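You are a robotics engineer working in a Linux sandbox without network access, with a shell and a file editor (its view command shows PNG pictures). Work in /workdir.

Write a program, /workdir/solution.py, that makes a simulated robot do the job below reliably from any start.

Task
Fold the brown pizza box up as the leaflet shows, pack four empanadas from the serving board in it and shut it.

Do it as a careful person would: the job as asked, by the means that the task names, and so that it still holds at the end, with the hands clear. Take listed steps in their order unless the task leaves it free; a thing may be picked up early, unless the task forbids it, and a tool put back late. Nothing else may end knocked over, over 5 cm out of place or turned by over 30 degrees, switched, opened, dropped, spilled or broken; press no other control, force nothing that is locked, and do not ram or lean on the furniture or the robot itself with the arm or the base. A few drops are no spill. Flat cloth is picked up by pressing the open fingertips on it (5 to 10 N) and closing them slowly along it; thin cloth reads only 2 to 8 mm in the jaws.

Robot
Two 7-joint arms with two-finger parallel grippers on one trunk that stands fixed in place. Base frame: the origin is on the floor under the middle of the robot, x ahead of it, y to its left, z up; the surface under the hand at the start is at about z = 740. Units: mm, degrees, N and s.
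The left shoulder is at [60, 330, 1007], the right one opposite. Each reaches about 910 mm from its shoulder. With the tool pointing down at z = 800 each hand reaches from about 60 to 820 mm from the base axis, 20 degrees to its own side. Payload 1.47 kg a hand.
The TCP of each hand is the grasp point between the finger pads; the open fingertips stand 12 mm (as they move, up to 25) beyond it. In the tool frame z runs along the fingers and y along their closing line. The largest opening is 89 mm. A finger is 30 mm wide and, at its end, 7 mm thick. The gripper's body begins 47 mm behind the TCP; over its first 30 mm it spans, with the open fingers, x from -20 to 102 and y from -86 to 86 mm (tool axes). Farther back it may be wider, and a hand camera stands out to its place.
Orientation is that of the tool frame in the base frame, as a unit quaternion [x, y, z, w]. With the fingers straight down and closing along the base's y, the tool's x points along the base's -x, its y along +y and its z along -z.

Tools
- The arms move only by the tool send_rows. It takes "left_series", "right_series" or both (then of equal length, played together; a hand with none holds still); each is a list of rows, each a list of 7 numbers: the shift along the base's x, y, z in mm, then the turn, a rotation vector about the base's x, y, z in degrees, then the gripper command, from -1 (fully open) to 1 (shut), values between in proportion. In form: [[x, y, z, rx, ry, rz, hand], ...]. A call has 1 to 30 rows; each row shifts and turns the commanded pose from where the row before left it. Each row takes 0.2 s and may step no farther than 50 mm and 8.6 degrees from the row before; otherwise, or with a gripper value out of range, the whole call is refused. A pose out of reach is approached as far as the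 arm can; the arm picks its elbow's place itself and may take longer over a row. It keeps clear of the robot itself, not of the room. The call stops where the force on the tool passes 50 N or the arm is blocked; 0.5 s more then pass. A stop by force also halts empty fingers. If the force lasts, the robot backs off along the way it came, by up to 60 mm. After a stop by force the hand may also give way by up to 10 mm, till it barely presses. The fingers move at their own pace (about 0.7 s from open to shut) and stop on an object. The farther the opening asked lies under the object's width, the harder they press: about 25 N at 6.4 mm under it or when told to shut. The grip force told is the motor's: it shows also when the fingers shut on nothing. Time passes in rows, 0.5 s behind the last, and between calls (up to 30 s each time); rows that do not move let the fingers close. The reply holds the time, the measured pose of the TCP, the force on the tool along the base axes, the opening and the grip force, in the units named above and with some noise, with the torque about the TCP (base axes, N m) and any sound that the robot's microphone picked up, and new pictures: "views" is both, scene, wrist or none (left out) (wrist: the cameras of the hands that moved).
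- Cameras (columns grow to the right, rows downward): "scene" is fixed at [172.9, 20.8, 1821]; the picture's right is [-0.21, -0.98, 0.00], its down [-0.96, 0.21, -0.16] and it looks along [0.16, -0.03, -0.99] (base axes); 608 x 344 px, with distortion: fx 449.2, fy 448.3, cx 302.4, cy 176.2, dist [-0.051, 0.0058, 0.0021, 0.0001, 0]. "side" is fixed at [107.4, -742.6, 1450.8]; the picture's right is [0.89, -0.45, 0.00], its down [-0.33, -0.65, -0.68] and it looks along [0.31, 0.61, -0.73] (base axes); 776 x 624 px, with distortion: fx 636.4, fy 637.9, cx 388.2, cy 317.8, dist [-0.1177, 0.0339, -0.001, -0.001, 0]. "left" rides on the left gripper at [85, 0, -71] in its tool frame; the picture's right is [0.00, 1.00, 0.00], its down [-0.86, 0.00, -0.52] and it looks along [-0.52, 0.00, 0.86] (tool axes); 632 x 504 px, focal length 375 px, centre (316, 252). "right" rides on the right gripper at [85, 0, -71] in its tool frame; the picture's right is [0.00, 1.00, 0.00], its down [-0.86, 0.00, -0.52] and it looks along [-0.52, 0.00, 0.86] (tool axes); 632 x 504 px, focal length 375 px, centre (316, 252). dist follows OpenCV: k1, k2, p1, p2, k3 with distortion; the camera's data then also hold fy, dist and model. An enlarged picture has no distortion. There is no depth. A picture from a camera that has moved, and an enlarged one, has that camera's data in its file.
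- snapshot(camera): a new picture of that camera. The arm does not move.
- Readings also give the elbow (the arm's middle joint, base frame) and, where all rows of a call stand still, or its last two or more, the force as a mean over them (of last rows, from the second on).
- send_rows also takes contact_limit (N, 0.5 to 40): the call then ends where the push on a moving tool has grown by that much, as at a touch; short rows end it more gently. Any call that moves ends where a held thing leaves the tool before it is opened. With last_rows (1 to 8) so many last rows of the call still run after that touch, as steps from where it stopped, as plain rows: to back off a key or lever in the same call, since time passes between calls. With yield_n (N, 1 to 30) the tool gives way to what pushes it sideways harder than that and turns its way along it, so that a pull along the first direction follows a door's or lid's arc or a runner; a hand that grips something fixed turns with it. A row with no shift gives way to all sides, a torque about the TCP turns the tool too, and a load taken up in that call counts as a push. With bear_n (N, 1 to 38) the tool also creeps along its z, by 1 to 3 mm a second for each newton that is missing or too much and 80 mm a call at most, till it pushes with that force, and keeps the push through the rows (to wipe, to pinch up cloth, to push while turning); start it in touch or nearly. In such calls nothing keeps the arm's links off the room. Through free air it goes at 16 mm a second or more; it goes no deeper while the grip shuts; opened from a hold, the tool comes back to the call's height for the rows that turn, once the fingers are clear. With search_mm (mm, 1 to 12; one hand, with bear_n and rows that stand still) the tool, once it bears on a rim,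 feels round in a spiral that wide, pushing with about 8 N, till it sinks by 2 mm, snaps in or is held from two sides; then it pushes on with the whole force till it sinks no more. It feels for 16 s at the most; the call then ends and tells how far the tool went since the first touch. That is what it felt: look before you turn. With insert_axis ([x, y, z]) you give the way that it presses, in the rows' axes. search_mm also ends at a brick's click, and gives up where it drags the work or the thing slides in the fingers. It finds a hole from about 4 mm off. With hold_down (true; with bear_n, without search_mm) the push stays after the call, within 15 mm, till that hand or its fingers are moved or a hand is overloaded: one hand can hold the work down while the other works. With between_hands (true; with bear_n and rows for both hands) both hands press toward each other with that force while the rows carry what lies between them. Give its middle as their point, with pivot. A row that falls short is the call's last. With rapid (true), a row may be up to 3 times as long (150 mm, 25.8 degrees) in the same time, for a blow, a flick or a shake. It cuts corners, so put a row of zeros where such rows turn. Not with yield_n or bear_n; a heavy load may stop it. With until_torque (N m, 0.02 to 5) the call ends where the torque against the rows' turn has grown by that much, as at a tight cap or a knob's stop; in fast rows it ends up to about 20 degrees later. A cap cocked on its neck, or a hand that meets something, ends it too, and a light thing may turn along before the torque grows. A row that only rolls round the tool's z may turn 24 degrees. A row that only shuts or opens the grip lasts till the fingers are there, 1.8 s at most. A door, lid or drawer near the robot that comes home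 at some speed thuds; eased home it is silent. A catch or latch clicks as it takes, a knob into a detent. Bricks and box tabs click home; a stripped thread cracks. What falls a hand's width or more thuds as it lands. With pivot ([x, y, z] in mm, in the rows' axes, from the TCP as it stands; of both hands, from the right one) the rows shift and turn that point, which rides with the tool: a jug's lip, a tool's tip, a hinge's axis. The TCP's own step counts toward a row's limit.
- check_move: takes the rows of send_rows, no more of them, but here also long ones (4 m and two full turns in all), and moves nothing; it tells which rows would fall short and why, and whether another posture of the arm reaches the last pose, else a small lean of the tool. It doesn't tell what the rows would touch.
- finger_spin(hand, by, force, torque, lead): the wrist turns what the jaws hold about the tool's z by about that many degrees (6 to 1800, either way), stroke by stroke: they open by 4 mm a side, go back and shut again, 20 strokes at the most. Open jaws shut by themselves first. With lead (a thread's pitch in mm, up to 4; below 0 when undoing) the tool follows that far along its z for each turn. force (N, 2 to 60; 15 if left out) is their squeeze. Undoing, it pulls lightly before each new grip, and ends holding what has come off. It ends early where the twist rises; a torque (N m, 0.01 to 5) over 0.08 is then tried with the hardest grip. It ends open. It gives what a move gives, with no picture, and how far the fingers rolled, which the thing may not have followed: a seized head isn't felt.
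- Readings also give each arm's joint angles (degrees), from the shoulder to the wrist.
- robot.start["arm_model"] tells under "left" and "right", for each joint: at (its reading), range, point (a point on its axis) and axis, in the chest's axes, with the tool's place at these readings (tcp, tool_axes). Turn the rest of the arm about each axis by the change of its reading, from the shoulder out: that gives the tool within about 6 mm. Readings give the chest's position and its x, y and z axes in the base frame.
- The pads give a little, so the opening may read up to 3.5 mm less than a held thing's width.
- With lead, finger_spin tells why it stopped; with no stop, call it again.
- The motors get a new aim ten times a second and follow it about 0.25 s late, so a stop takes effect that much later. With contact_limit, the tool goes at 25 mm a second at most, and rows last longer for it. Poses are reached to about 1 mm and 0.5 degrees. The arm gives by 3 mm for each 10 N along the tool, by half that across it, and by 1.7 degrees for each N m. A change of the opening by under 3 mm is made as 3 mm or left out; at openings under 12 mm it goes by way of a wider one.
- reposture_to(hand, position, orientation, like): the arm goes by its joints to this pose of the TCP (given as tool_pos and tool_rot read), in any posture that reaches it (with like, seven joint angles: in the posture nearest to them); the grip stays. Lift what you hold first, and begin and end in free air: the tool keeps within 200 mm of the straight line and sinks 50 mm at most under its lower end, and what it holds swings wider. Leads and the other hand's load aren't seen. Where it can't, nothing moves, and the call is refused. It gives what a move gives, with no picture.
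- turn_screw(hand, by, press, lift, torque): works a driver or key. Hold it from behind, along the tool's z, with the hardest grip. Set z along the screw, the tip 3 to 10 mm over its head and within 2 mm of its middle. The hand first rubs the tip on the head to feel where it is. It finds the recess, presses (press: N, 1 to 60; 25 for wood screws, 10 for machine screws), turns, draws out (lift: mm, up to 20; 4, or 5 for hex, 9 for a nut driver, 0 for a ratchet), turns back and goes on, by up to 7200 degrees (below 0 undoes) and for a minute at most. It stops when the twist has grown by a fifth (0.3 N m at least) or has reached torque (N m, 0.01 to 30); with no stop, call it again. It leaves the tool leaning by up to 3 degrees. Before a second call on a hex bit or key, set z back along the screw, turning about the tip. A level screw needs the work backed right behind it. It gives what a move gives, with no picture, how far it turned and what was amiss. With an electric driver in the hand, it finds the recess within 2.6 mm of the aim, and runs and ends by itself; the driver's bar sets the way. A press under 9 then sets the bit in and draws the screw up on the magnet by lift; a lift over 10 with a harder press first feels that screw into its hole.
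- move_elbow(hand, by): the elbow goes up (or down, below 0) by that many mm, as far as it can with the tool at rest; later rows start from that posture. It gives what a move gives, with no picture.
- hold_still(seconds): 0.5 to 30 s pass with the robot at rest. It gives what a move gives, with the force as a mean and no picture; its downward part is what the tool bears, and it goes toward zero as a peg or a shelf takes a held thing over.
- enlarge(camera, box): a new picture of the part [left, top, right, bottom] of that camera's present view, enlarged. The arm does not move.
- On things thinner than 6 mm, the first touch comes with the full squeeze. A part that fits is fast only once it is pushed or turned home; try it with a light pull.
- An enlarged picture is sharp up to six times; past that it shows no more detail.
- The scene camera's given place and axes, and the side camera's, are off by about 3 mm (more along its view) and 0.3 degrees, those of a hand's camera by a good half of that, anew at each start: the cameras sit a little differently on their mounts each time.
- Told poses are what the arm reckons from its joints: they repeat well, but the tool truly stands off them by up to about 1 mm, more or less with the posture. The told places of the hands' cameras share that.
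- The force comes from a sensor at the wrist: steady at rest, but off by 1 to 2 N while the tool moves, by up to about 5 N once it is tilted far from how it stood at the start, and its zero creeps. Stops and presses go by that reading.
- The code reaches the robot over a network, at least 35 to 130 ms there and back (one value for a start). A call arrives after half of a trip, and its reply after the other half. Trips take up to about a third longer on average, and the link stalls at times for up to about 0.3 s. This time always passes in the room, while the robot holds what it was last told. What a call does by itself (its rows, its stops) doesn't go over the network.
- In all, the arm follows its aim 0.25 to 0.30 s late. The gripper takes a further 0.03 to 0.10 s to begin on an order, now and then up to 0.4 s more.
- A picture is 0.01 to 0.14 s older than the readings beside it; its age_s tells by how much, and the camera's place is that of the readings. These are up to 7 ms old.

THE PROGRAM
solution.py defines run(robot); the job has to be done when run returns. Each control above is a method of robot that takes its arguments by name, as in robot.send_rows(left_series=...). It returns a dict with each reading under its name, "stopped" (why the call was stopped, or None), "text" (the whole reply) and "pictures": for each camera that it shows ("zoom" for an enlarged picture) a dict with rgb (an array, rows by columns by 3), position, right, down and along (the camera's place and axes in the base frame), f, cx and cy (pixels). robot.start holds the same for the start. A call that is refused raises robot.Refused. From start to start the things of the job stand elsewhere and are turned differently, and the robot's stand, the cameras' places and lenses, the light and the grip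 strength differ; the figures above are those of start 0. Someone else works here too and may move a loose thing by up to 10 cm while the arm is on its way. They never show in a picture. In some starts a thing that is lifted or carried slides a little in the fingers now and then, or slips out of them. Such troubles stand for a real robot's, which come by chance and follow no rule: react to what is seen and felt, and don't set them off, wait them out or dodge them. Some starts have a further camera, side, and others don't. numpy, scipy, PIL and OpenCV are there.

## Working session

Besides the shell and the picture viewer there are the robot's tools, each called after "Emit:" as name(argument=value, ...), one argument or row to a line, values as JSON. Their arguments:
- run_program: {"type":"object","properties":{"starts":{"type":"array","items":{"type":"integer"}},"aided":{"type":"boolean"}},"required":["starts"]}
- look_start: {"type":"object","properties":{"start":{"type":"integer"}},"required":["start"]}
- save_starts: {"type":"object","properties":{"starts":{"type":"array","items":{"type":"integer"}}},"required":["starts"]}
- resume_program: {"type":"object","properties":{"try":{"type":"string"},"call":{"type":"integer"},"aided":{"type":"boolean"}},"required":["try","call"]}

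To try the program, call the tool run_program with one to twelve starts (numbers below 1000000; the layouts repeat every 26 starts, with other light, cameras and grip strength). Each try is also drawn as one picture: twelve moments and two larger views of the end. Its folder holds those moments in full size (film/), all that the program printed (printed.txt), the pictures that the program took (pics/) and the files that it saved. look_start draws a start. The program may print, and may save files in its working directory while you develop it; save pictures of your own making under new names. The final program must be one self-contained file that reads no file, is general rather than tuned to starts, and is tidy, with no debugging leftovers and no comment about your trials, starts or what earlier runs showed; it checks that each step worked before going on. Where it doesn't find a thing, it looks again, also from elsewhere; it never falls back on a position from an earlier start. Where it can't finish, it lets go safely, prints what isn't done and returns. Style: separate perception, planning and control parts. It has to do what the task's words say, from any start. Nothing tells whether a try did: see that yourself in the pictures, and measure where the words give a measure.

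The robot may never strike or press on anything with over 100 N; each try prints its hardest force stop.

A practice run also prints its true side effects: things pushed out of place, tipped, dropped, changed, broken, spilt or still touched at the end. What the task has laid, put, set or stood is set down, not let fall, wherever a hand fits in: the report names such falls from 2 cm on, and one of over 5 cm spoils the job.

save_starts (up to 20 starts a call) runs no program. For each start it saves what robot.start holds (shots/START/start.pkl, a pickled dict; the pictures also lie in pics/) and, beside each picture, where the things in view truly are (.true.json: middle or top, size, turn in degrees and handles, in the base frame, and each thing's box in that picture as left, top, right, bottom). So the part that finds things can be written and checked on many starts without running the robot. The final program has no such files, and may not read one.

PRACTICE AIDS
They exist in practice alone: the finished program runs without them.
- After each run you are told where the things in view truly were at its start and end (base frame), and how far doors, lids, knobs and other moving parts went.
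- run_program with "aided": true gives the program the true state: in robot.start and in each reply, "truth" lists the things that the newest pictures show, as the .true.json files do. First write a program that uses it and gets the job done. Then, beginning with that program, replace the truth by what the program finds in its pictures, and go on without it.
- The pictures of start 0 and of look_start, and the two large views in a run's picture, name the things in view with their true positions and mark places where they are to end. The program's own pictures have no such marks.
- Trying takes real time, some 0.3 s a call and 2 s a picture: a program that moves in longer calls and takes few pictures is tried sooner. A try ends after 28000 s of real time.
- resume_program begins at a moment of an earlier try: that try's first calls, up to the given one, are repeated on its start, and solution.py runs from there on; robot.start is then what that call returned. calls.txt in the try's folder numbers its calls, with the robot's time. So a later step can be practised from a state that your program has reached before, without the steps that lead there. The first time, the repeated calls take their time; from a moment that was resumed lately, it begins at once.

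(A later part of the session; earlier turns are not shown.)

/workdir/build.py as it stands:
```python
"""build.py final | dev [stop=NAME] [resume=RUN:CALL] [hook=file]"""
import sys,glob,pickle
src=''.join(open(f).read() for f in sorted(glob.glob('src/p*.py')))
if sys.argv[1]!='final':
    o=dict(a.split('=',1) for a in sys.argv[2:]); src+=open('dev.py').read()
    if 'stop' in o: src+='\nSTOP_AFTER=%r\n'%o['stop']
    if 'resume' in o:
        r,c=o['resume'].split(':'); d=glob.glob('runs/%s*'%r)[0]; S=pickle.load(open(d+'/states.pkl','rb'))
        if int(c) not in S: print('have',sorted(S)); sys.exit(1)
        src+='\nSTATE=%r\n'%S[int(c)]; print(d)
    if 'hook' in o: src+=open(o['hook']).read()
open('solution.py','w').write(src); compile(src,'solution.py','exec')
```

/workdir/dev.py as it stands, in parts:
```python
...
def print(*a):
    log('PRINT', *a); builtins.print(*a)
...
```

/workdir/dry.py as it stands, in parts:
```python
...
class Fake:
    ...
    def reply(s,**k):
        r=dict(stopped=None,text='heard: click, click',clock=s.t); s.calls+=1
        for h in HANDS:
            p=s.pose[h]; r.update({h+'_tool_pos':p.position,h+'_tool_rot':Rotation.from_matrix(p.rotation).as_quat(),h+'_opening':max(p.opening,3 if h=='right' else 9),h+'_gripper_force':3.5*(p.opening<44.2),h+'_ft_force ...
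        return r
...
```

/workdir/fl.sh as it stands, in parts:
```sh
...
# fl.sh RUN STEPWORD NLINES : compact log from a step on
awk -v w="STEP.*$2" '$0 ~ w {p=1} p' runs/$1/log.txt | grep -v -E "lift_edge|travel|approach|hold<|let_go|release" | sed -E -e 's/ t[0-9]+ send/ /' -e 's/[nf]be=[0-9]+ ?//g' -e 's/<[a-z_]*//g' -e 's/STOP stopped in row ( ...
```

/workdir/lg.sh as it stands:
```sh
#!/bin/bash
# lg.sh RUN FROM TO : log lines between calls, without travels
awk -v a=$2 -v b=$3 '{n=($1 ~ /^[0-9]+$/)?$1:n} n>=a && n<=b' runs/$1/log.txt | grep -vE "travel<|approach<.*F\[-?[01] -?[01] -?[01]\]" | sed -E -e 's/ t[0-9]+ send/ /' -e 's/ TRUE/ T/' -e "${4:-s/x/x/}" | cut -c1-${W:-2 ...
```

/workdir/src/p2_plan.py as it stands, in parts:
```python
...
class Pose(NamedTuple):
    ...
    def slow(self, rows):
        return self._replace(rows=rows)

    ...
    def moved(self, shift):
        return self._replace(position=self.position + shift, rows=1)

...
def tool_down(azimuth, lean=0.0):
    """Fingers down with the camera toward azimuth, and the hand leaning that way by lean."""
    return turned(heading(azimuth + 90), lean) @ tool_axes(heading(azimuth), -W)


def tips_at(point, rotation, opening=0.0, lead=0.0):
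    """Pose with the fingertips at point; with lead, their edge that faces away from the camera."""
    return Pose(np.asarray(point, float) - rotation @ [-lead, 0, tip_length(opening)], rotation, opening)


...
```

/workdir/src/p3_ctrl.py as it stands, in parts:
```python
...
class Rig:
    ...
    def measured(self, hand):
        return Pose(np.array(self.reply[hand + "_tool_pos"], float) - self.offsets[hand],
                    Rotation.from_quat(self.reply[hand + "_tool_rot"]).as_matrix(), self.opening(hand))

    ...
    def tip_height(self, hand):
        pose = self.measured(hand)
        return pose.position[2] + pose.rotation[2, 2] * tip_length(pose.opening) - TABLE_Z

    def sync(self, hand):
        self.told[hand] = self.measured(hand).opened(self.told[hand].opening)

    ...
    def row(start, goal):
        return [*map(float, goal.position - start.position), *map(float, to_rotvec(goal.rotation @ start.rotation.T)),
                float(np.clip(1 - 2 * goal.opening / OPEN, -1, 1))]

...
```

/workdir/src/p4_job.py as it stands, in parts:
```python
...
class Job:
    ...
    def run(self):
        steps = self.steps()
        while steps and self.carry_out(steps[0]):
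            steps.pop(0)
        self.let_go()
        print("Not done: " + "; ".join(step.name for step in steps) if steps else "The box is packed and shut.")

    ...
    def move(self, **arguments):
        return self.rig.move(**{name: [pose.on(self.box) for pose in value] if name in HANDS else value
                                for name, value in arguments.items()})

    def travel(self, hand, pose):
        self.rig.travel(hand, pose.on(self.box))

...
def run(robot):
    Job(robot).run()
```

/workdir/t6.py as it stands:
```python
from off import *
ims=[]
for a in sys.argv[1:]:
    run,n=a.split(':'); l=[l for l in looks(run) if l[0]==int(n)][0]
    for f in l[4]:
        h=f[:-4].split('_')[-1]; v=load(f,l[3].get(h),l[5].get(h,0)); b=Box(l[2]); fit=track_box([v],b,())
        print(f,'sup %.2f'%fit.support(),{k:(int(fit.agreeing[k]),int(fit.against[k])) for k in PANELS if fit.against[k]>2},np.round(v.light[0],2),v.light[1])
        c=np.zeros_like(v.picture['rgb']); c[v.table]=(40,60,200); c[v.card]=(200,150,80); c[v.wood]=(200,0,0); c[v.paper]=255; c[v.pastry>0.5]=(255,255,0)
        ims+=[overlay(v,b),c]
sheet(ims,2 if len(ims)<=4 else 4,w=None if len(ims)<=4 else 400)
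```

```bash
cd /workdir; for s in 25 1 8 11 14 16 5 6 9; do echo -n "== $s: "; awk '/STEP.*packing/{p=1} /STEP.*shutting/{p=0} p' runs/046_start$s/log.txt | grep -E "grip<grip|load<|PRINT" | sed -E -e 's/.*PRINT.*/X/' -e 's/.*load<.* o([0-9.]+)( g[0-9.]+)? z(-?[0-9.]+).*/[\1\2 z\3]/' -e 's/.*grip<grip.* o([0-9.]+)( g[0-9.]+)?( STOP)?.*/\1\2\3,/' -e 's/ STOP/L/' | tr '\n' ' ' | cut -c1-900; echo; done
```

```text
== 25: [61.9 z0.20] 46.4, 41.5 g15.3, [44.4 z-0.10] [61.9 z0.20] 46.0, 43.6 g1.9, [43.6 g1.1 z-0.60] [61.6 z0.40] 46.0, 44.4 g3.5, [44.4 g3.1 z-0.70] [62.4 z0.00] 45.6, 44.9 g1.7L, 43.9 g5.3L, 42.8 g4.7, [42.8 g4.9 z-0.50] [61.9 z0.30] 46.0, 44.4 g2.9, [44.4 g3.2 z-0.80] 

== 1: [61.6 z-0.50] 45.9, 45.1 g2.5, [45.1 g2.6 z-1.00] [62.4 z-0.60] 45.6 g1.3, 45.1 g2.7, [45.1 g2.6 z-0.90] [61.6 z-0.40] 45.9, 45.1 g3.0, [45.1 g2.6 z-1.20] [62.1 z0.20] 45.6, 44.8 g2.8, [44.8 g3.2 z-1.00] 

== 8: [61.6 z0.00] 46.0, 44.9 g2.3L, 44.9 g2.4, [44.9 g2.3 z-0.70] [62.3 z0.00] 45.5, 44.4 g1.2L, 44.4 g1.4, 43.9 g2.6, [43.9 g2.9 z-1.00] [61.6 z0.00] 46.0, 44.9 g1.2L, 43.9 g2.8L, 43.9 g2.2, [43.9 g1.9 z-0.90] [62.1 z-0.10] 45.5 g1.2, 46.0, 43.9 g1.1, 43.7 g1.7, X [61.6 z-0.10] 45.5, 45.5, 43.7 g2.0, [43.7 g2.1 z-0.80] 

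== 11: [61.9 z-0.40] 46.0, 44.7 g3.4, [44.7 g3.2 z-0.40] [61.9 z-0.20] 45.6, 44.3L, 45.1L, 43.3 g1.8, [43.3 g2.3 z-0.80] [61.9 z-0.10] 46.0, 44.7 g3.5, [44.7 g3.4 z-0.90] [61.5 z0.20] 46.0, 44.7 g3.7, [44.7 g4.0 z-0.80] 

== 14: [61.9 z0.30] 45.5 g1.1, 44.7 g1.5L, 43.9 g3.2, [43.9 g2.5 z-0.40] [61.9 z0.50] 45.5 g1.1, 44.5 g1.2L, 43.2 g3.7L, 43.2 g3.6, [43.2 g3.7 z-0.50] [61.6 z0.60] 46.0, 44.5 g4.1, [44.5 g3.5 z-0.40] [61.6 z0.40] 46.0, 44.5 g3.8, [44.5 g2.7 z-0.40] 

== 16: [62.3 z-0.40] 45.6, 44.8 g2.2, [44.8 g2.5 z-1.30] [61.6 z-0.60] 46.0, 44.5 g3.3, [44.5 g3.6 z-1.50] [61.9 z-0.70] 46.4, 44.8 g2.8, [44.5 g3.1 z-1.30] [61.9 z-0.40] 46.0 g1.2, 44.5 g3.5, [44.5 g2.7 z-1.10] X [62.3 z-0.50] 45.6, 45.2 g2.8L, 44.1 g4.5, [44.1 g4.6 z-0.90] 

== 5: [61.6 z0.00] 45.9, 44.0 g1.1L, 44.5, 42.8L, X [61.9 z0.10] 45.1, 45.1, 42.8 g1.1, 42.8 g1.2, X [61.6 z0.10] 45.6, 45.6, 42.8, 42.8, X [61.6 z0.00] 45.6, 45.6, 42.8, 42.8, X X 

== 6: [61.5 z0.40] 46.1, 44.0L, 43.2L, 43.2 g1.7, X [62.4 z0.20] 45.2, 45.2, 43.2, 43.2 g1.6, X [61.5 z0.20] 45.6, 45.6, 43.2 g1.4, 43.2 g1.2, X [62.4 z0.20] 45.2, 45.2, 43.2, 43.2 g1.4, X X 

== 9: [62.1 z-0.10] 46.1, 44.4 g3.7, [44.4 g3.5 z-0.90] [62.4 z0.20] 45.6, 44.4L, 43.2L, 42.8 g1.7L, X [61.5 z0.30] 45.6, 45.6, 43.2 g1.5, 43.2 g1.4, X [61.5 z-0.10] 46.1, 44.4 g3.7, [44.4 g3.7 z-0.60] [61.5 z0.10] 45.6, 43.2, 43.2 g1.1, 43.2, X [62.4 z0.00] 45.2, 45.2, 43.2 g1.2, 43.2 g1.6, X X 
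```

```bash
cd /workdir; f() { sed -E -e 's/ t[0-9]+ send/ /' -e 's/<[a-z_]*//g' -e 's/HOOK//' -e 's/ TRUE/ T/' -e 's/stopped in row/r/' -e 's/ o0.0//' | cut -c1-200; }; grep -B3 -A1 -m2 "passed its limit" runs/046_start25/log.txt | f | head -12; grep -E "SLIDE|STEP|PRINT" runs/046_start25/log.txt | cut -c1-90 | tr '\n' ';'; echo; echo == 8; grep -B9 -A6 -m1 "near the other" runs/046_start8/log.txt | f; echo == 16; grep -B5 -A3 -m1 "isn't as expected" runs/046_start16/log.txt | f
```

```text
  176 look box(328.3 -214.1 180.2) ns=82 fs=85 nfe=-36 ffe=-31 nbe=81 fbe=84 T(328.0 -215.0 180.0) || ns=82 fs=85 ffe=-31 nbe=85 fbe=88
177 *4 approachHO |r [1 68 76] F[0 0 -0] o88.8 
178 *14 approachHO |r [0 69 10] F[-0 -0 0] o88.8 
179 *9 hold |r [-1 69 7] F[1 0 3] o89.2 STOP r 9 (right hand): the force on the tool passed its limit at 51 N (the readings are from after the stop); the commanded pose is now the me
PRINT Trouble with folding the front ears in: a move was cut short: r 9 (right hand): the force on the tool passed its limit at 51 N (the readings are from after the stop); the commanded pose is now t
180 *7 release |r [0 69 136] F[-0 -0 -0] o88.8 
STEP folding the far side up call 0 wall 0;  SLIDE to 330.0 -230.0 180.0;STEP folding the near side up call 65 wall 279;  SLIDE to 430.0 -220.0 184.0;STEP folding the back ears in call 111 wall 490;  SLIDE to 390.0 -330.0 200.0;STEP folding the front ears in call 150 wall 687;  SLIDE to 330.0 -220.0 180.0;PRINT Trouble with folding the front ears in: a move was cut short: stopped in row 9 (righ;PRINT Trouble with folding the front ears in: a move was cut short: stopped in row 9 (righ;PRINT Trouble with folding the front ears in: a move was cut short: stopped in row 9 (righ;STEP folding and locking the front wall call 228 wall 1017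;STEP raising the back wall call 275 wall 1384;  SLIDE to 330.0 -220.0 188.0;STEP folding the lid's far wing call 319 wall 1589;STEP folding the lid's near wing call 341 wall 1715;STEP folding the lid's flap call 363 wall 1840;STEP packing four empanadas call 376 wall 1906;STEP shutting the box call 495 wall 2230;PRINT The box is packed and shut.;
== 8
  29 look box(413.6 -229.2 179.9) fs=2 T(415.0 -231.0 180.0) || 
30 *4 lift_edge |r [-193 10 4] F[-0 0 0] 
31 *13 lift_edge |r [-188 10 1] F[-10 -0 0] 
32 *2 lift_edge |r [-187 10 1] F[-14 0 1] 
33 *12 lift_edge |r [-169 12 39] F[-10 2 6] fs=53 
34 *17 fold_side |r [-94 47 38] F[-1 -1 3] fs=131 
35 *5 fold_side |r [-87 47 31] F[-1 -0 14] fs=143 ffe=-16 fbe=-16 
36 *3 fold_side |r [-84 47 26] F[-1 -1 18] fs=149 ffe=-36 fbe=-36 
37 *2 fold_side |r [-82 48 22] F[6 -4 14] fs=156 ffe=-60 fbe=-60 
38 *2 fold_side |l [61 -16 3] F[3 -3 20] o89.7 g1.1 |r [-82 48 22] F[1 1 6] fs=155 ffe=-62 fbe=-62 STOP r 1 (left hand): the arm was blocked (arm near the other arm); the commanded pose is now the mea
PRINT Trouble with folding the far side up: a move was cut short: r 1 (left hand): the arm was blocked (arm near the other arm); the commanded pose is now the measured one
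39 *11 let_go |r [-78 48 158] F[-0 0 -0] o14.0 fs=86 ffe=-32 fbe=-32 
40 *7 release |l [70 -29 126] F[0 -0 0] o88.8 
41 t90 repo travel |l [-20 -403 433] F[0 -0 -0] o88.8 
42 *1 travel |r [-77 49 171] F[-0 0 0] o88.8 
43 t95 repo travel |r [-20 104 434] F[-0 0 0] o88.8 
== 16
410 *20 set_down |l [-264 -316 80] F[-1 0 -1] o43.3 nw=90 fw=92 flap=50 lid=16 STOP r 16 (left hand): the held thing left the tool; the commanded pose is now the measured one
411 *5 set_down |l [-286 -339 48] F[-1 0 -0] o43.3 
412 *9 set_down |l [-286 -340 36] F[-0 0 0] o43.3 STOP r 5 (left hand): the force on the tool changed by as much as was asked; the commanded pose now lies on the row's line, as far along as th
413 *1 gripH |l [-286 -340 38] F[-0 0 -0] o54.0 
414 *5 set_down |l [-286 -338 143] F[-1 -0 -1] o54.0 
PRINT Trouble with packing four empanadas: the box isn't as expected
415 *11 let_go |l [-286 -339 286] F[-1 -0 -1] o68.0 nbe=84 fbe=84 bw=27 
416 *1 travel |l [-286 -339 293] F[-1 -0 -0] o88.9 
417 t772 repo travel |l [-97 -341 433] F[-1 0 -0] o88.9 
```

```bash
cd /workdir; f() { sed -E -e 's/ t[0-9]+ send/ /' -e 's/<[a-z_]*//g' -e 's/HOOK//' -e 's/ TRUE/ T/' -e 's/stopped in row/r/' -e 's/ o0.0//' | cut -c1-160; }; ./lg.sh 046_start16 400 410 | f; python3 t6.py 046_start16:408; cat t11.py
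```

```text
400 *9 carry |l [-285 -340 19] F[-1 0 -0] o61.9 
401 t742 hold load |l [-286 -340 19] F[-1 0 -0] o61.9 z-0.40 
402 *1 grip |l [-286 -340 16] F[-1 0 -0] o46.0 g1.2 
403 *1 grip |l [-286 -340 17] F[-0 0 0] o44.5 g3.5 
404 *5 carry |l [-286 -339 72] F[-0 -0 -1] o44.5 g3.5 
405 *18 carry |l [55 38 73] F[-0 1 -2] o44.5 g2.7 nbe=84 fbe=84 bw=27 
406 t752 hold load |l [55 38 72] F[-0 0 -1] o44.5 g2.7 z-1.10 
  407 look box(379.6 -180.4 192.6) nbe=83 fbe=86 nw=88 fw=91 flap=52 bw=24 lid=18 T(380.0 -181.0 193.0) || nbe=84 fbe=84 nw=90 bw=27 lid=16
409 *9 carry |l [-115 -151 67] F[-0 0 -2] o44.5 g3.4 
410 *20 set_down |l [-264 -316 80] F[-1 0 -1] o43.3 nw=90 fw=92 flap=50 lid=16 STOP r 16 (left hand): the held thing left the tool; the commanded pose is now th
from off import *
import glob,re,pickle
st=pickle.load(open('shots/0/start.pkl','rb'))
arms={h:Arm(st,h) for h in HANDS}
print(np.round(arms['right'].points), np.round(arms['right'].tcp))
def chain(a,pose):
    q=a.inverse(pose)
    if q is None: return None
    rot,shift,pts=np.eye(3),np.zeros(3),[]
    for p,ax,an in zip(a.points,a.axes,q-a.at):
        pts.append(rot@p+shift); t=turned(ax,an); rot,shift=rot@t,shift+rot@(p-t@p)
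    return np.array(pts+[pose.position])
def seg(c): return [np.linspace(c[i],c[i+1],15) for i in range(len(c)-1)]
def dist(box,side):
    r=chain(arms['right'],side_pusher(side,-60,11).on(box)); l=chain(arms['left'],side_holder(side).on(box))
    if r is None or l is None: return 'none'
    D=np.array([[np.linalg.norm(a[:,None]-b[None],axis=2).min() for b in seg(l)] for a in seg(r)])
    return 'forearm-left %.0f  right-leftforearm %.0f  hands %.0f'%(D[2:5].min(),D[:,2:5].min(),D[5:,5:].min())
for f in sorted(glob.glob('runs/04[25]_start*/log.txt')):
    T={int(l.split()[0]):float(l.split()[1]) for l in open(f.replace('log','calls')) if l.split() and l.split()[0].isdigit()}
    box=None; side=FAR; seen=set(); ex={}
    for l in open(f):
        if l.startswith('STEP'): side=FAR if 'far side' in l else NEAR if 'near side' in l else None
        m=re.search(r'box\(([-\d.]+) ([-\d.]+) ([-\d.]+)\)',l)
        if m: box=Box(dict(zip(('x','y','yaw'),map(float,m.groups()))))
        m=re.match(r'(\d+) t\d+ send\*(\d+) fold_side',l)
        if m and side:
            n,k=int(m.group(1)),int(m.group(2)); e=T[n]-T[n-1]-0.2*k-0.6
            ex[side]=(max(e,ex.get(side,(0,))[0]),box)
    for s,(e,b) in ex.items(): print(f[5:17],s,'%.1f'%e,np.round([b['x'],b['y'],b['yaw']]),dist(b,s))Traceback (most recent call last):
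  File "/workdir/t6.py", line 4, in <module>
    run,n=a.split(':'); l=[l for l in looks(run) if l[0]==int(n)][0]
                          ~~~~~~~~~~~~~~~~~~~~~~~~~~~~~~~~~~~~~~~^^^
IndexError: list index out of range
```

View /workdir/my/m.png

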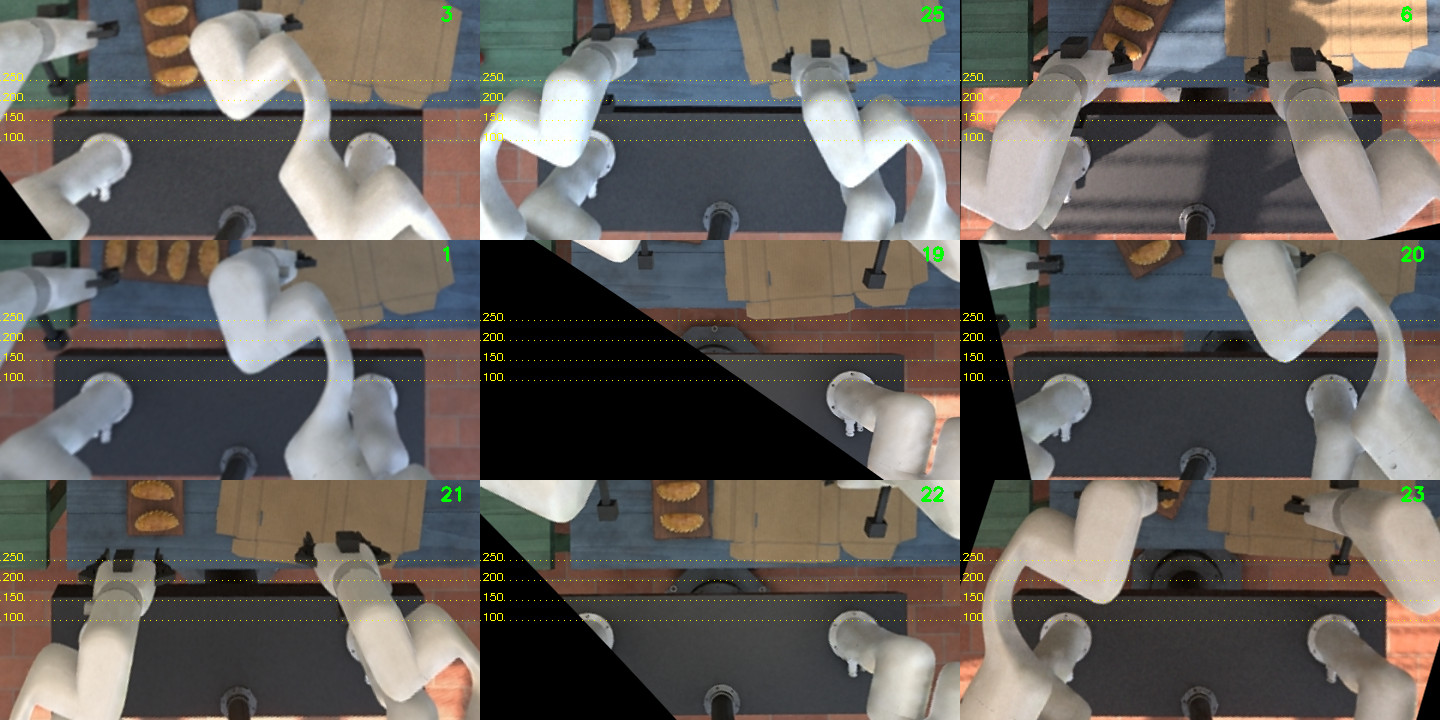

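```bash
cd /workdir; python3 t6.py 046_start16:407; sed -i 's/04\[25\]_start/046_start/' t11.py; python3 t11.py | tail -20
```

```text
runs/046_start16/pics/456_left.png sup 0.00 {'front wall': (0, 4), 'wall top': (0, 5), 'back wall': (0, 4), 'near side': (0, 8), 'near wing': (0, 5)} [ 0.22 -0.31] 89.86486
 [ 509.  -83. 1155.]] [ 509.  -83. 1005.]
046_start1/l -1 0.9 [ 393. -200.  190.] forearm-left 138  right-leftforearm 157  hands 132
046_start1/l 1 0.1 [ 455. -168.  181.] forearm-left 208  right-leftforearm 163  hands 142
046_start11/ -1 0.8 [ 414. -192.  174.] forearm-left 153  right-leftforearm 180  hands 139
046_start11/ 1 0.8 [ 447. -193.  182.] forearm-left 208  right-leftforearm 166  hands 143
046_start14/ -1 0.8 [ 446. -132.  185.] forearm-left 149  right-leftforearm 174  hands 137
046_start14/ 1 0.9 [ 450. -135.  185.] forearm-left 211  right-leftforearm 166  hands 143
046_start16/ -1 0.1 [ 421. -110.  192.] forearm-left 146  right-leftforearm 170  hands 136
046_start16/ 1 0.1 [ 422. -110.  192.] forearm-left 218  right-leftforearm 174  hands 145
046_start25/ -1 0.9 [ 336. -233.  184.] forearm-left 140  right-leftforearm 161  hands 133
046_start25/ 1 0.9 [ 442. -220.  184.] forearm-left 209  right-leftforearm 170  hands 144
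046_start3/l -1 0.1 [ 361. -124.  177.] forearm-left 162  right-leftforearm 193  hands 142
046_start5/l -1 0.8 [449. -74. 184.] forearm-left 156  right-leftforearm 184  hands 139
046_start5/l 1 0.8 [450. -75. 183.] forearm-left 208  right-leftforearm 159  hands 140
046_start6/l -1 0.9 [ 379. -152.  176.] forearm-left 158  right-leftforearm 187  hands 141
046_start6/l 1 0.9 [ 456. -196.  183.] forearm-left 208  right-leftforearm 167  hands 143
046_start8/l -1 0.0 [ 414. -229.  180.] forearm-left 142  right-leftforearm 164  hands 134
046_start8/l 1 0.8 [ 447. -148.  184.] forearm-left 210  right-leftforearm 165  hands 143
046_start9/l -1 0.7 [ 411. -126.  192.] forearm-left 144  right-leftforearm 167  hands 135
046_start9/l 1 0.8 [ 413. -127.  192.] forearm-left 219  right-leftforearm 176  hands 146
```

View /workdir/my/m.png

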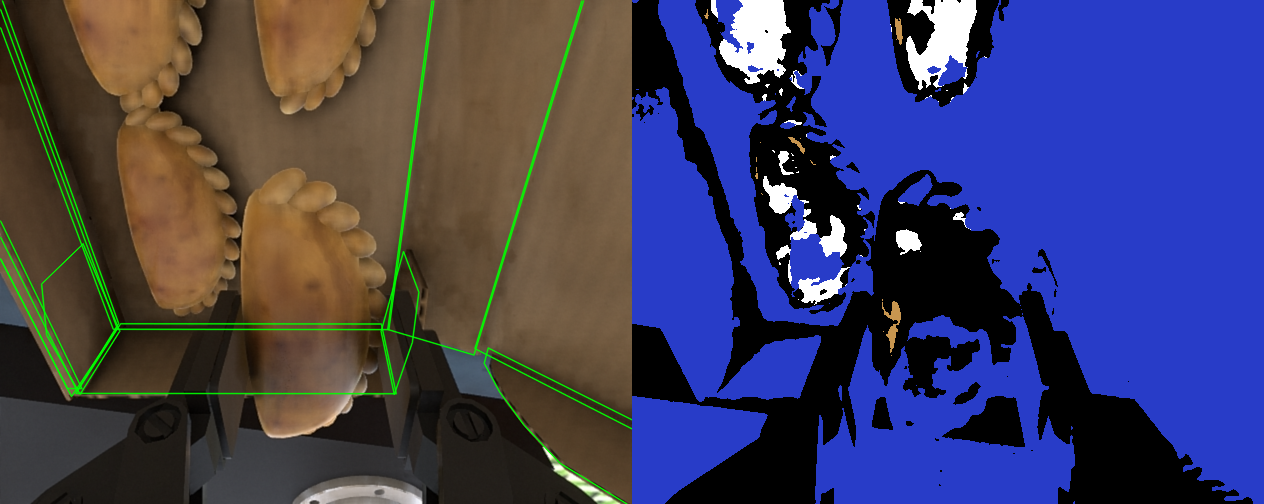

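```bash
cd /workdir
cat > h_plate.py <<'E'

def HOOK(job):
    rig = job.rig; R = rig.robot.r
    if not rig.robot.truth: return job.run()
    rig.travel('right', tips_at((200, -124, 840), tool_down(177, -2)))
    for x in (150, 165, 172, 176, 180, 184, 188):
        goal = tips_at((x, -124, 739), tool_down(177, -2))
        mid = goal.moved(60 * W)
        r = R.check_move(right_series=[rig.row(rig.told['right'], mid), rig.row(mid, goal)])
        print(x, r['text'][:230])
    for x in (150, 172):
        goal = tips_at((x, -124, 744), tool_down(177, -2))
        rig.move(right=[goal.moved(30 * W), goal.slow(4)])
        print('at', x, np.round(rig.tip_height('right'), 1), np.round(rig.measured('right').position, 1), rig.reply['text'][:260])
        rig.sync('right')
E
python3 build.py dev hook=h_plate.py
```

```text
(no output)
```

Emit:
run_program(
  starts=[3],
  aided=true,
)

```text
start 3: the program ran to its end; ended at 7 s after 11 calls; force stops 0; side effects: none; picture: runs/047_start3/film.png
truly, at the start (base frame, mm): brown pizza box middle [382.0, -225.0, 741.0], turned 170.0 degrees; empanada middle [417.0, 169.0, 766.0], turned 96.0 degrees; brown pizza box inside top [382.0, -226.0, 743.0], turned 170.0 degrees; empanada middle [490.0, 192.0, 766.0], turned 105.0 degrees; empanada middle [341.0, 162.0, 766.0], turned 103.0 degrees; empanada middle [267.0, 143.0, 766.0], turned 98.0 degrees; brown pizza box front wall middle [400.0, -120.0, 741.0], turned to -0.0 degrees (shut 90.0, open 0.0); brown pizza box wall top middle [405.0, -93.0, 741.0], turned to -0.0 degrees (shut 90.0, open 0.0); brown pizza box inner wall middle [410.0, -67.0, 741.0], turned to -0.0 degrees (shut 90.0, open 0.0); brown pizza box left front ear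 middle [544.0, -144.0, 741.0], turned to -0.0 degrees (shut 90.0, open 0.0); serving board middle [381.0, 167.0, 746.0], turned 101.0 degrees; brown pizza box left side middle [526.0, -250.0, 741.0], turned to 0.0 degrees (shut 90.0, open 0.0); leaflet middle [720.0, -158.0, 873.0], turned -84.0 degrees; brown pizza box right front ear middle [257.0, -94.0, 741.0], turned to -0.0 degrees (shut 90.0, open 0.0); brown pizza box back wall middle [364.0, -329.0, 741.0], turned to -0.0 degrees (shut 90.0, open 0.0); brown pizza box right side middle [239.0, -200.0, 741.0], turned to 0.0 degrees (shut 90.0, open 0.0)
truly, at the end (base frame, mm): brown pizza box middle [382.0, -225.0, 741.0], turned 170.0 degrees; empanada middle [417.0, 169.0, 766.0], turned 96.0 degrees; brown pizza box inside top [382.0, -226.0, 743.0], turned 170.0 degrees; empanada middle [490.0, 192.0, 766.0], turned 105.0 degrees; empanada middle [341.0, 162.0, 766.0], turned 103.0 degrees; empanada middle [267.0, 143.0, 766.0], turned 98.0 degrees; brown pizza box right front ear middle [257.0, -94.0, 741.0], turned to -0.0 degrees (shut 90.0, open 0.0); brown pizza box right side middle [239.0, -200.0, 741.0], turned to 0.0 degrees (shut 90.0, open 0.0); brown pizza box right back ear middle [221.0, -303.0, 741.0], turned to 0.0 degrees (shut 90.0, open 0.0); brown pizza box front wall middle [400.0, -120.0, 741.0], turned to -0.0 degrees (shut 90.0, open 0.0); brown pizza box wall top middle [405.0, -93.0, 741.0], turned to -0.0 degrees (shut 90.0, open 0.0); brown pizza box inner wall middle [410.0, -67.0, 741.0], turned to -0.0 degrees (shut 90.0, open 0.0); brown pizza box back wall middle [364.0, -329.0, 741.0], turned to -0.0 degrees (shut 90.0, open 0.0); brown pizza box right lid wing middle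 [213.0, -408.0, 741.0], turned to 0.0 degrees (shut 90.0, open 0.0); serving board middle [381.0, 167.0, 746.0], turned 101.0 degrees; brown pizza box lid middle [347.0, -428.0, 741.0], turned to 0.0 degrees (shut 90.0, open 0.0)
truly, parts that move: brown pizza box front wall turns from 90 (shut) to 0 (open) degrees: -0 at the start, -0 to -0 on the way, -0 at the end; brown pizza box wall top turns from 90 (shut) to 0 (open) degrees: -0 at the start, -0 to -0 on the way, -0 at the end; brown pizza box inner wall turns from 90 (shut) to 0 (open) degrees: -0 at the start, -0 to -0 on the way, -0 at the end; brown pizza box left front ear turns from 90 (shut) to 0 (open) degrees: -0 at the start, -0 to -0 on the way, -0 at the end; brown pizza box left side turns from 90 (shut) to 0 (open) degrees: 0 at the start, 0 to 0 on the way, 0 at the end; brown pizza box right front ear turns from 90 (shut) to 0 (open) degrees: -0 at the start, -0 to -0 on the way, -0 at the end; brown pizza box back wall turns from 90 (shut) to 0 (open) degrees: -0 at the start, -0 to -0 on the way, -0 at the end; brown pizza box right side turns from 90 (shut) to 0 (open) degrees: 0 at the start, 0 to 0 on the way, 0 at the end
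150 right hand would fall short: row 2 (row 2: the arm would meet the robot's body; short by 5.0 mm and 0.0 degrees; no clear posture reaches the last pose from here)
165 right hand would fall short: row 2 (row 2: the arm would meet the robot's body; short by 5.0 mm and 0.0 degrees; no clear posture reaches the last pose from here)
172 right hand would fall short: row 2 (row 2: the arm would meet the robot's body; short by 5.0 mm and 0.0 degrees; no clear posture reaches the last pose from here; it does with the tool turned by [-2.0, -30.0, 0.0] degrees about th
176 right hand would fall short: row 2 (row 2: the arm would meet the robot's body; short by 4.0 mm and 0.0 degrees; no clear posture reaches the last pose from here; it does with the tool turned by [10.0, -11.0, 0.0] degrees about th
180 every row is in reach
184 every row is in reach
188 every row is in reach
at 150 4.2 [ 151.3 -123.5  768.5] clock: 5.8
left_tool_pos: [427.3, 178.9, 1064.4]
left_tool_rot: [-0.001, 1.0, 0.0, 0.0]
left_ft_force: [-0.2, 0.1, -0.1]
left_torque: [-0.01, -0.04, 0.0]
left_opening: 88.7
left_gripper_force: 0.1
left_joint angles: [39.1, -16.5, -14.3, 117.4, -4.1, 78.7, -153
at 172 4.0 [ 172.7 -124.7  768.3] clock: 7.4
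left_tool_pos: [427.3, 178.9, 1064.4]
left_tool_rot: [-0.001, 1.0, 0.0, 0.0]
left_ft_force: [-0.3, -0.1, 0.0]
left_torque: [0.01, -0.04, 0.0]
left_opening: 88.7
left_gripper_force: 0.0
left_joint angles: [39.1, -16.5, -14.3, 117.4, -4.1, 78.7, -153.
```

```bash
cd /workdir; grep -E "^  (202|205|213) " runs/046_start8/log.txt | cut -c1-200; grep -hE "look box|survey box" runs/04[56]_start*/log.txt | python3 -c "
import sys,re,numpy as np
E=[]
for l in sys.stdin:
    m=re.search(r'(look|survey) box\(([-\d.]+) ([-\d.]+) ([-\d.]+)\).*TRUE\(([-\d.]+) ([-\d.]+) ([-\d.]+)\)',l)
    if m:
        a=list(map(float,m.groups()[1:])); e=np.hypot(a[0]-a[3],a[1]-a[4]); E.append(e)
        if e>4.5: print(l.strip()[:150])
print(len(E),np.percentile(E,[50,90,99]))"
```

```text
  202 survey box(447.3 -147.5 184.7) ns=88 fs=87 nfe=88 ffe=88 nbe=92 fbe=87 front=51 top=71 inner=34 TRUE(448.0 -149.0 185.0) || nbe=89 fbe=84 inner=26
  205 look box(445.9 -130.8 184.6) ns=88 fs=86 nfe=88 ffe=88 nbe=92 fbe=87 front=49 top=66 inner=31 TRUE(448.0 -149.0 185.0) || ns=87 fs=86 nfe=86 nbe=89 fbe=84 front=52 top=56 inner=26
  213 look box(449.0 -135.5 184.8) ns=85 fs=86 nfe=88 ffe=88 nbe=92 fbe=87 front=67 top=65 inner=32 TRUE(449.0 -148.0 185.0) || ns=87 fs=86 nfe=86 nbe=89 fbe=84 front=52 top=56 inner=26
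37 look box(385.5 -127.4 172.5)  TRUE(382.0 -132.0 172.0) ||
48 look box(410.6 -156.1 174.7)  TRUE(411.0 -161.0 175.0) ||
409 look box(481.2 -117.4 185.4) nbe=85 fbe=89 nw=90 fw=92 flap=115 bw=23 lid=19 TRUE(482.0 -122.0 185.0) || nw=93 fw=93 flap=49 lid=15
274 look box(466.4 -108.6 179.8) nbe=88 fbe=88 fw=66 bw=31 lid=13 TRUE(468.0 -113.0 180.0) || fbe=87 fw=66 bw=33
323 look box(518.0 -78.9 176.1) nbe=86 fbe=88 fw=66 bw=33 lid=11 TRUE(520.0 -83.0 176.0) || fbe=85 fw=66 bw=32
337 look box(520.3 -78.3 176.1) nbe=86 fbe=88 fw=89 bw=34 lid=9 TRUE(520.0 -83.0 176.0) || nbe=84 fbe=85 bw=32
229 look box(392.9 -194.9 184.0) ns=87 fs=92 nfe=88 ffe=89 nbe=80 fbe=81 front=47 top=68 inner=31 TRUE(392.0 -212.0 184.0) || ns=87 fs=91 ffe=88 nbe=8
237 look box(392.9 -195.3 184.1) ns=87 fs=92 nfe=88 ffe=89 nbe=80 fbe=81 front=70 top=35 inner=31 TRUE(392.0 -211.0 184.0) || ns=87 fs=91 ffe=88 nbe=8
253 look box(392.3 -187.4 184.0) ns=87 fs=92 nfe=88 ffe=89 nbe=80 fbe=81 front=49 top=119 inner=3 TRUE(392.0 -211.0 184.0) || ns=87 fs=91 ffe=88 nbe=8
261 look box(390.2 -189.7 184.2) ns=87 fs=92 nfe=88 ffe=89 nbe=80 fbe=81 front=173 top=119 inner=3 TRUE(392.0 -211.0 184.0) || ns=87 fs=91 nfe=86 ffe=
7 look box(385.3 -221.6 170.3)  TRUE(382.0 -225.0 170.0) ||
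205 look box(445.9 -130.8 184.6) ns=88 fs=86 nfe=88 ffe=88 nbe=92 fbe=87 front=49 top=66 inner=31 TRUE(448.0 -149.0 185.0) || ns=87 fs=86 nfe=86 nbe=8
213 look box(449.0 -135.5 184.8) ns=85 fs=86 nfe=88 ffe=88 nbe=92 fbe=87 front=67 top=65 inner=32 TRUE(449.0 -148.0 185.0) || ns=87 fs=86 nfe=86 nbe=8
27 look box(412.9 -130.9 192.5)  TRUE(412.0 -126.0 192.0) ||
1037 [1.52970585 3.01827493 4.69959822]
```

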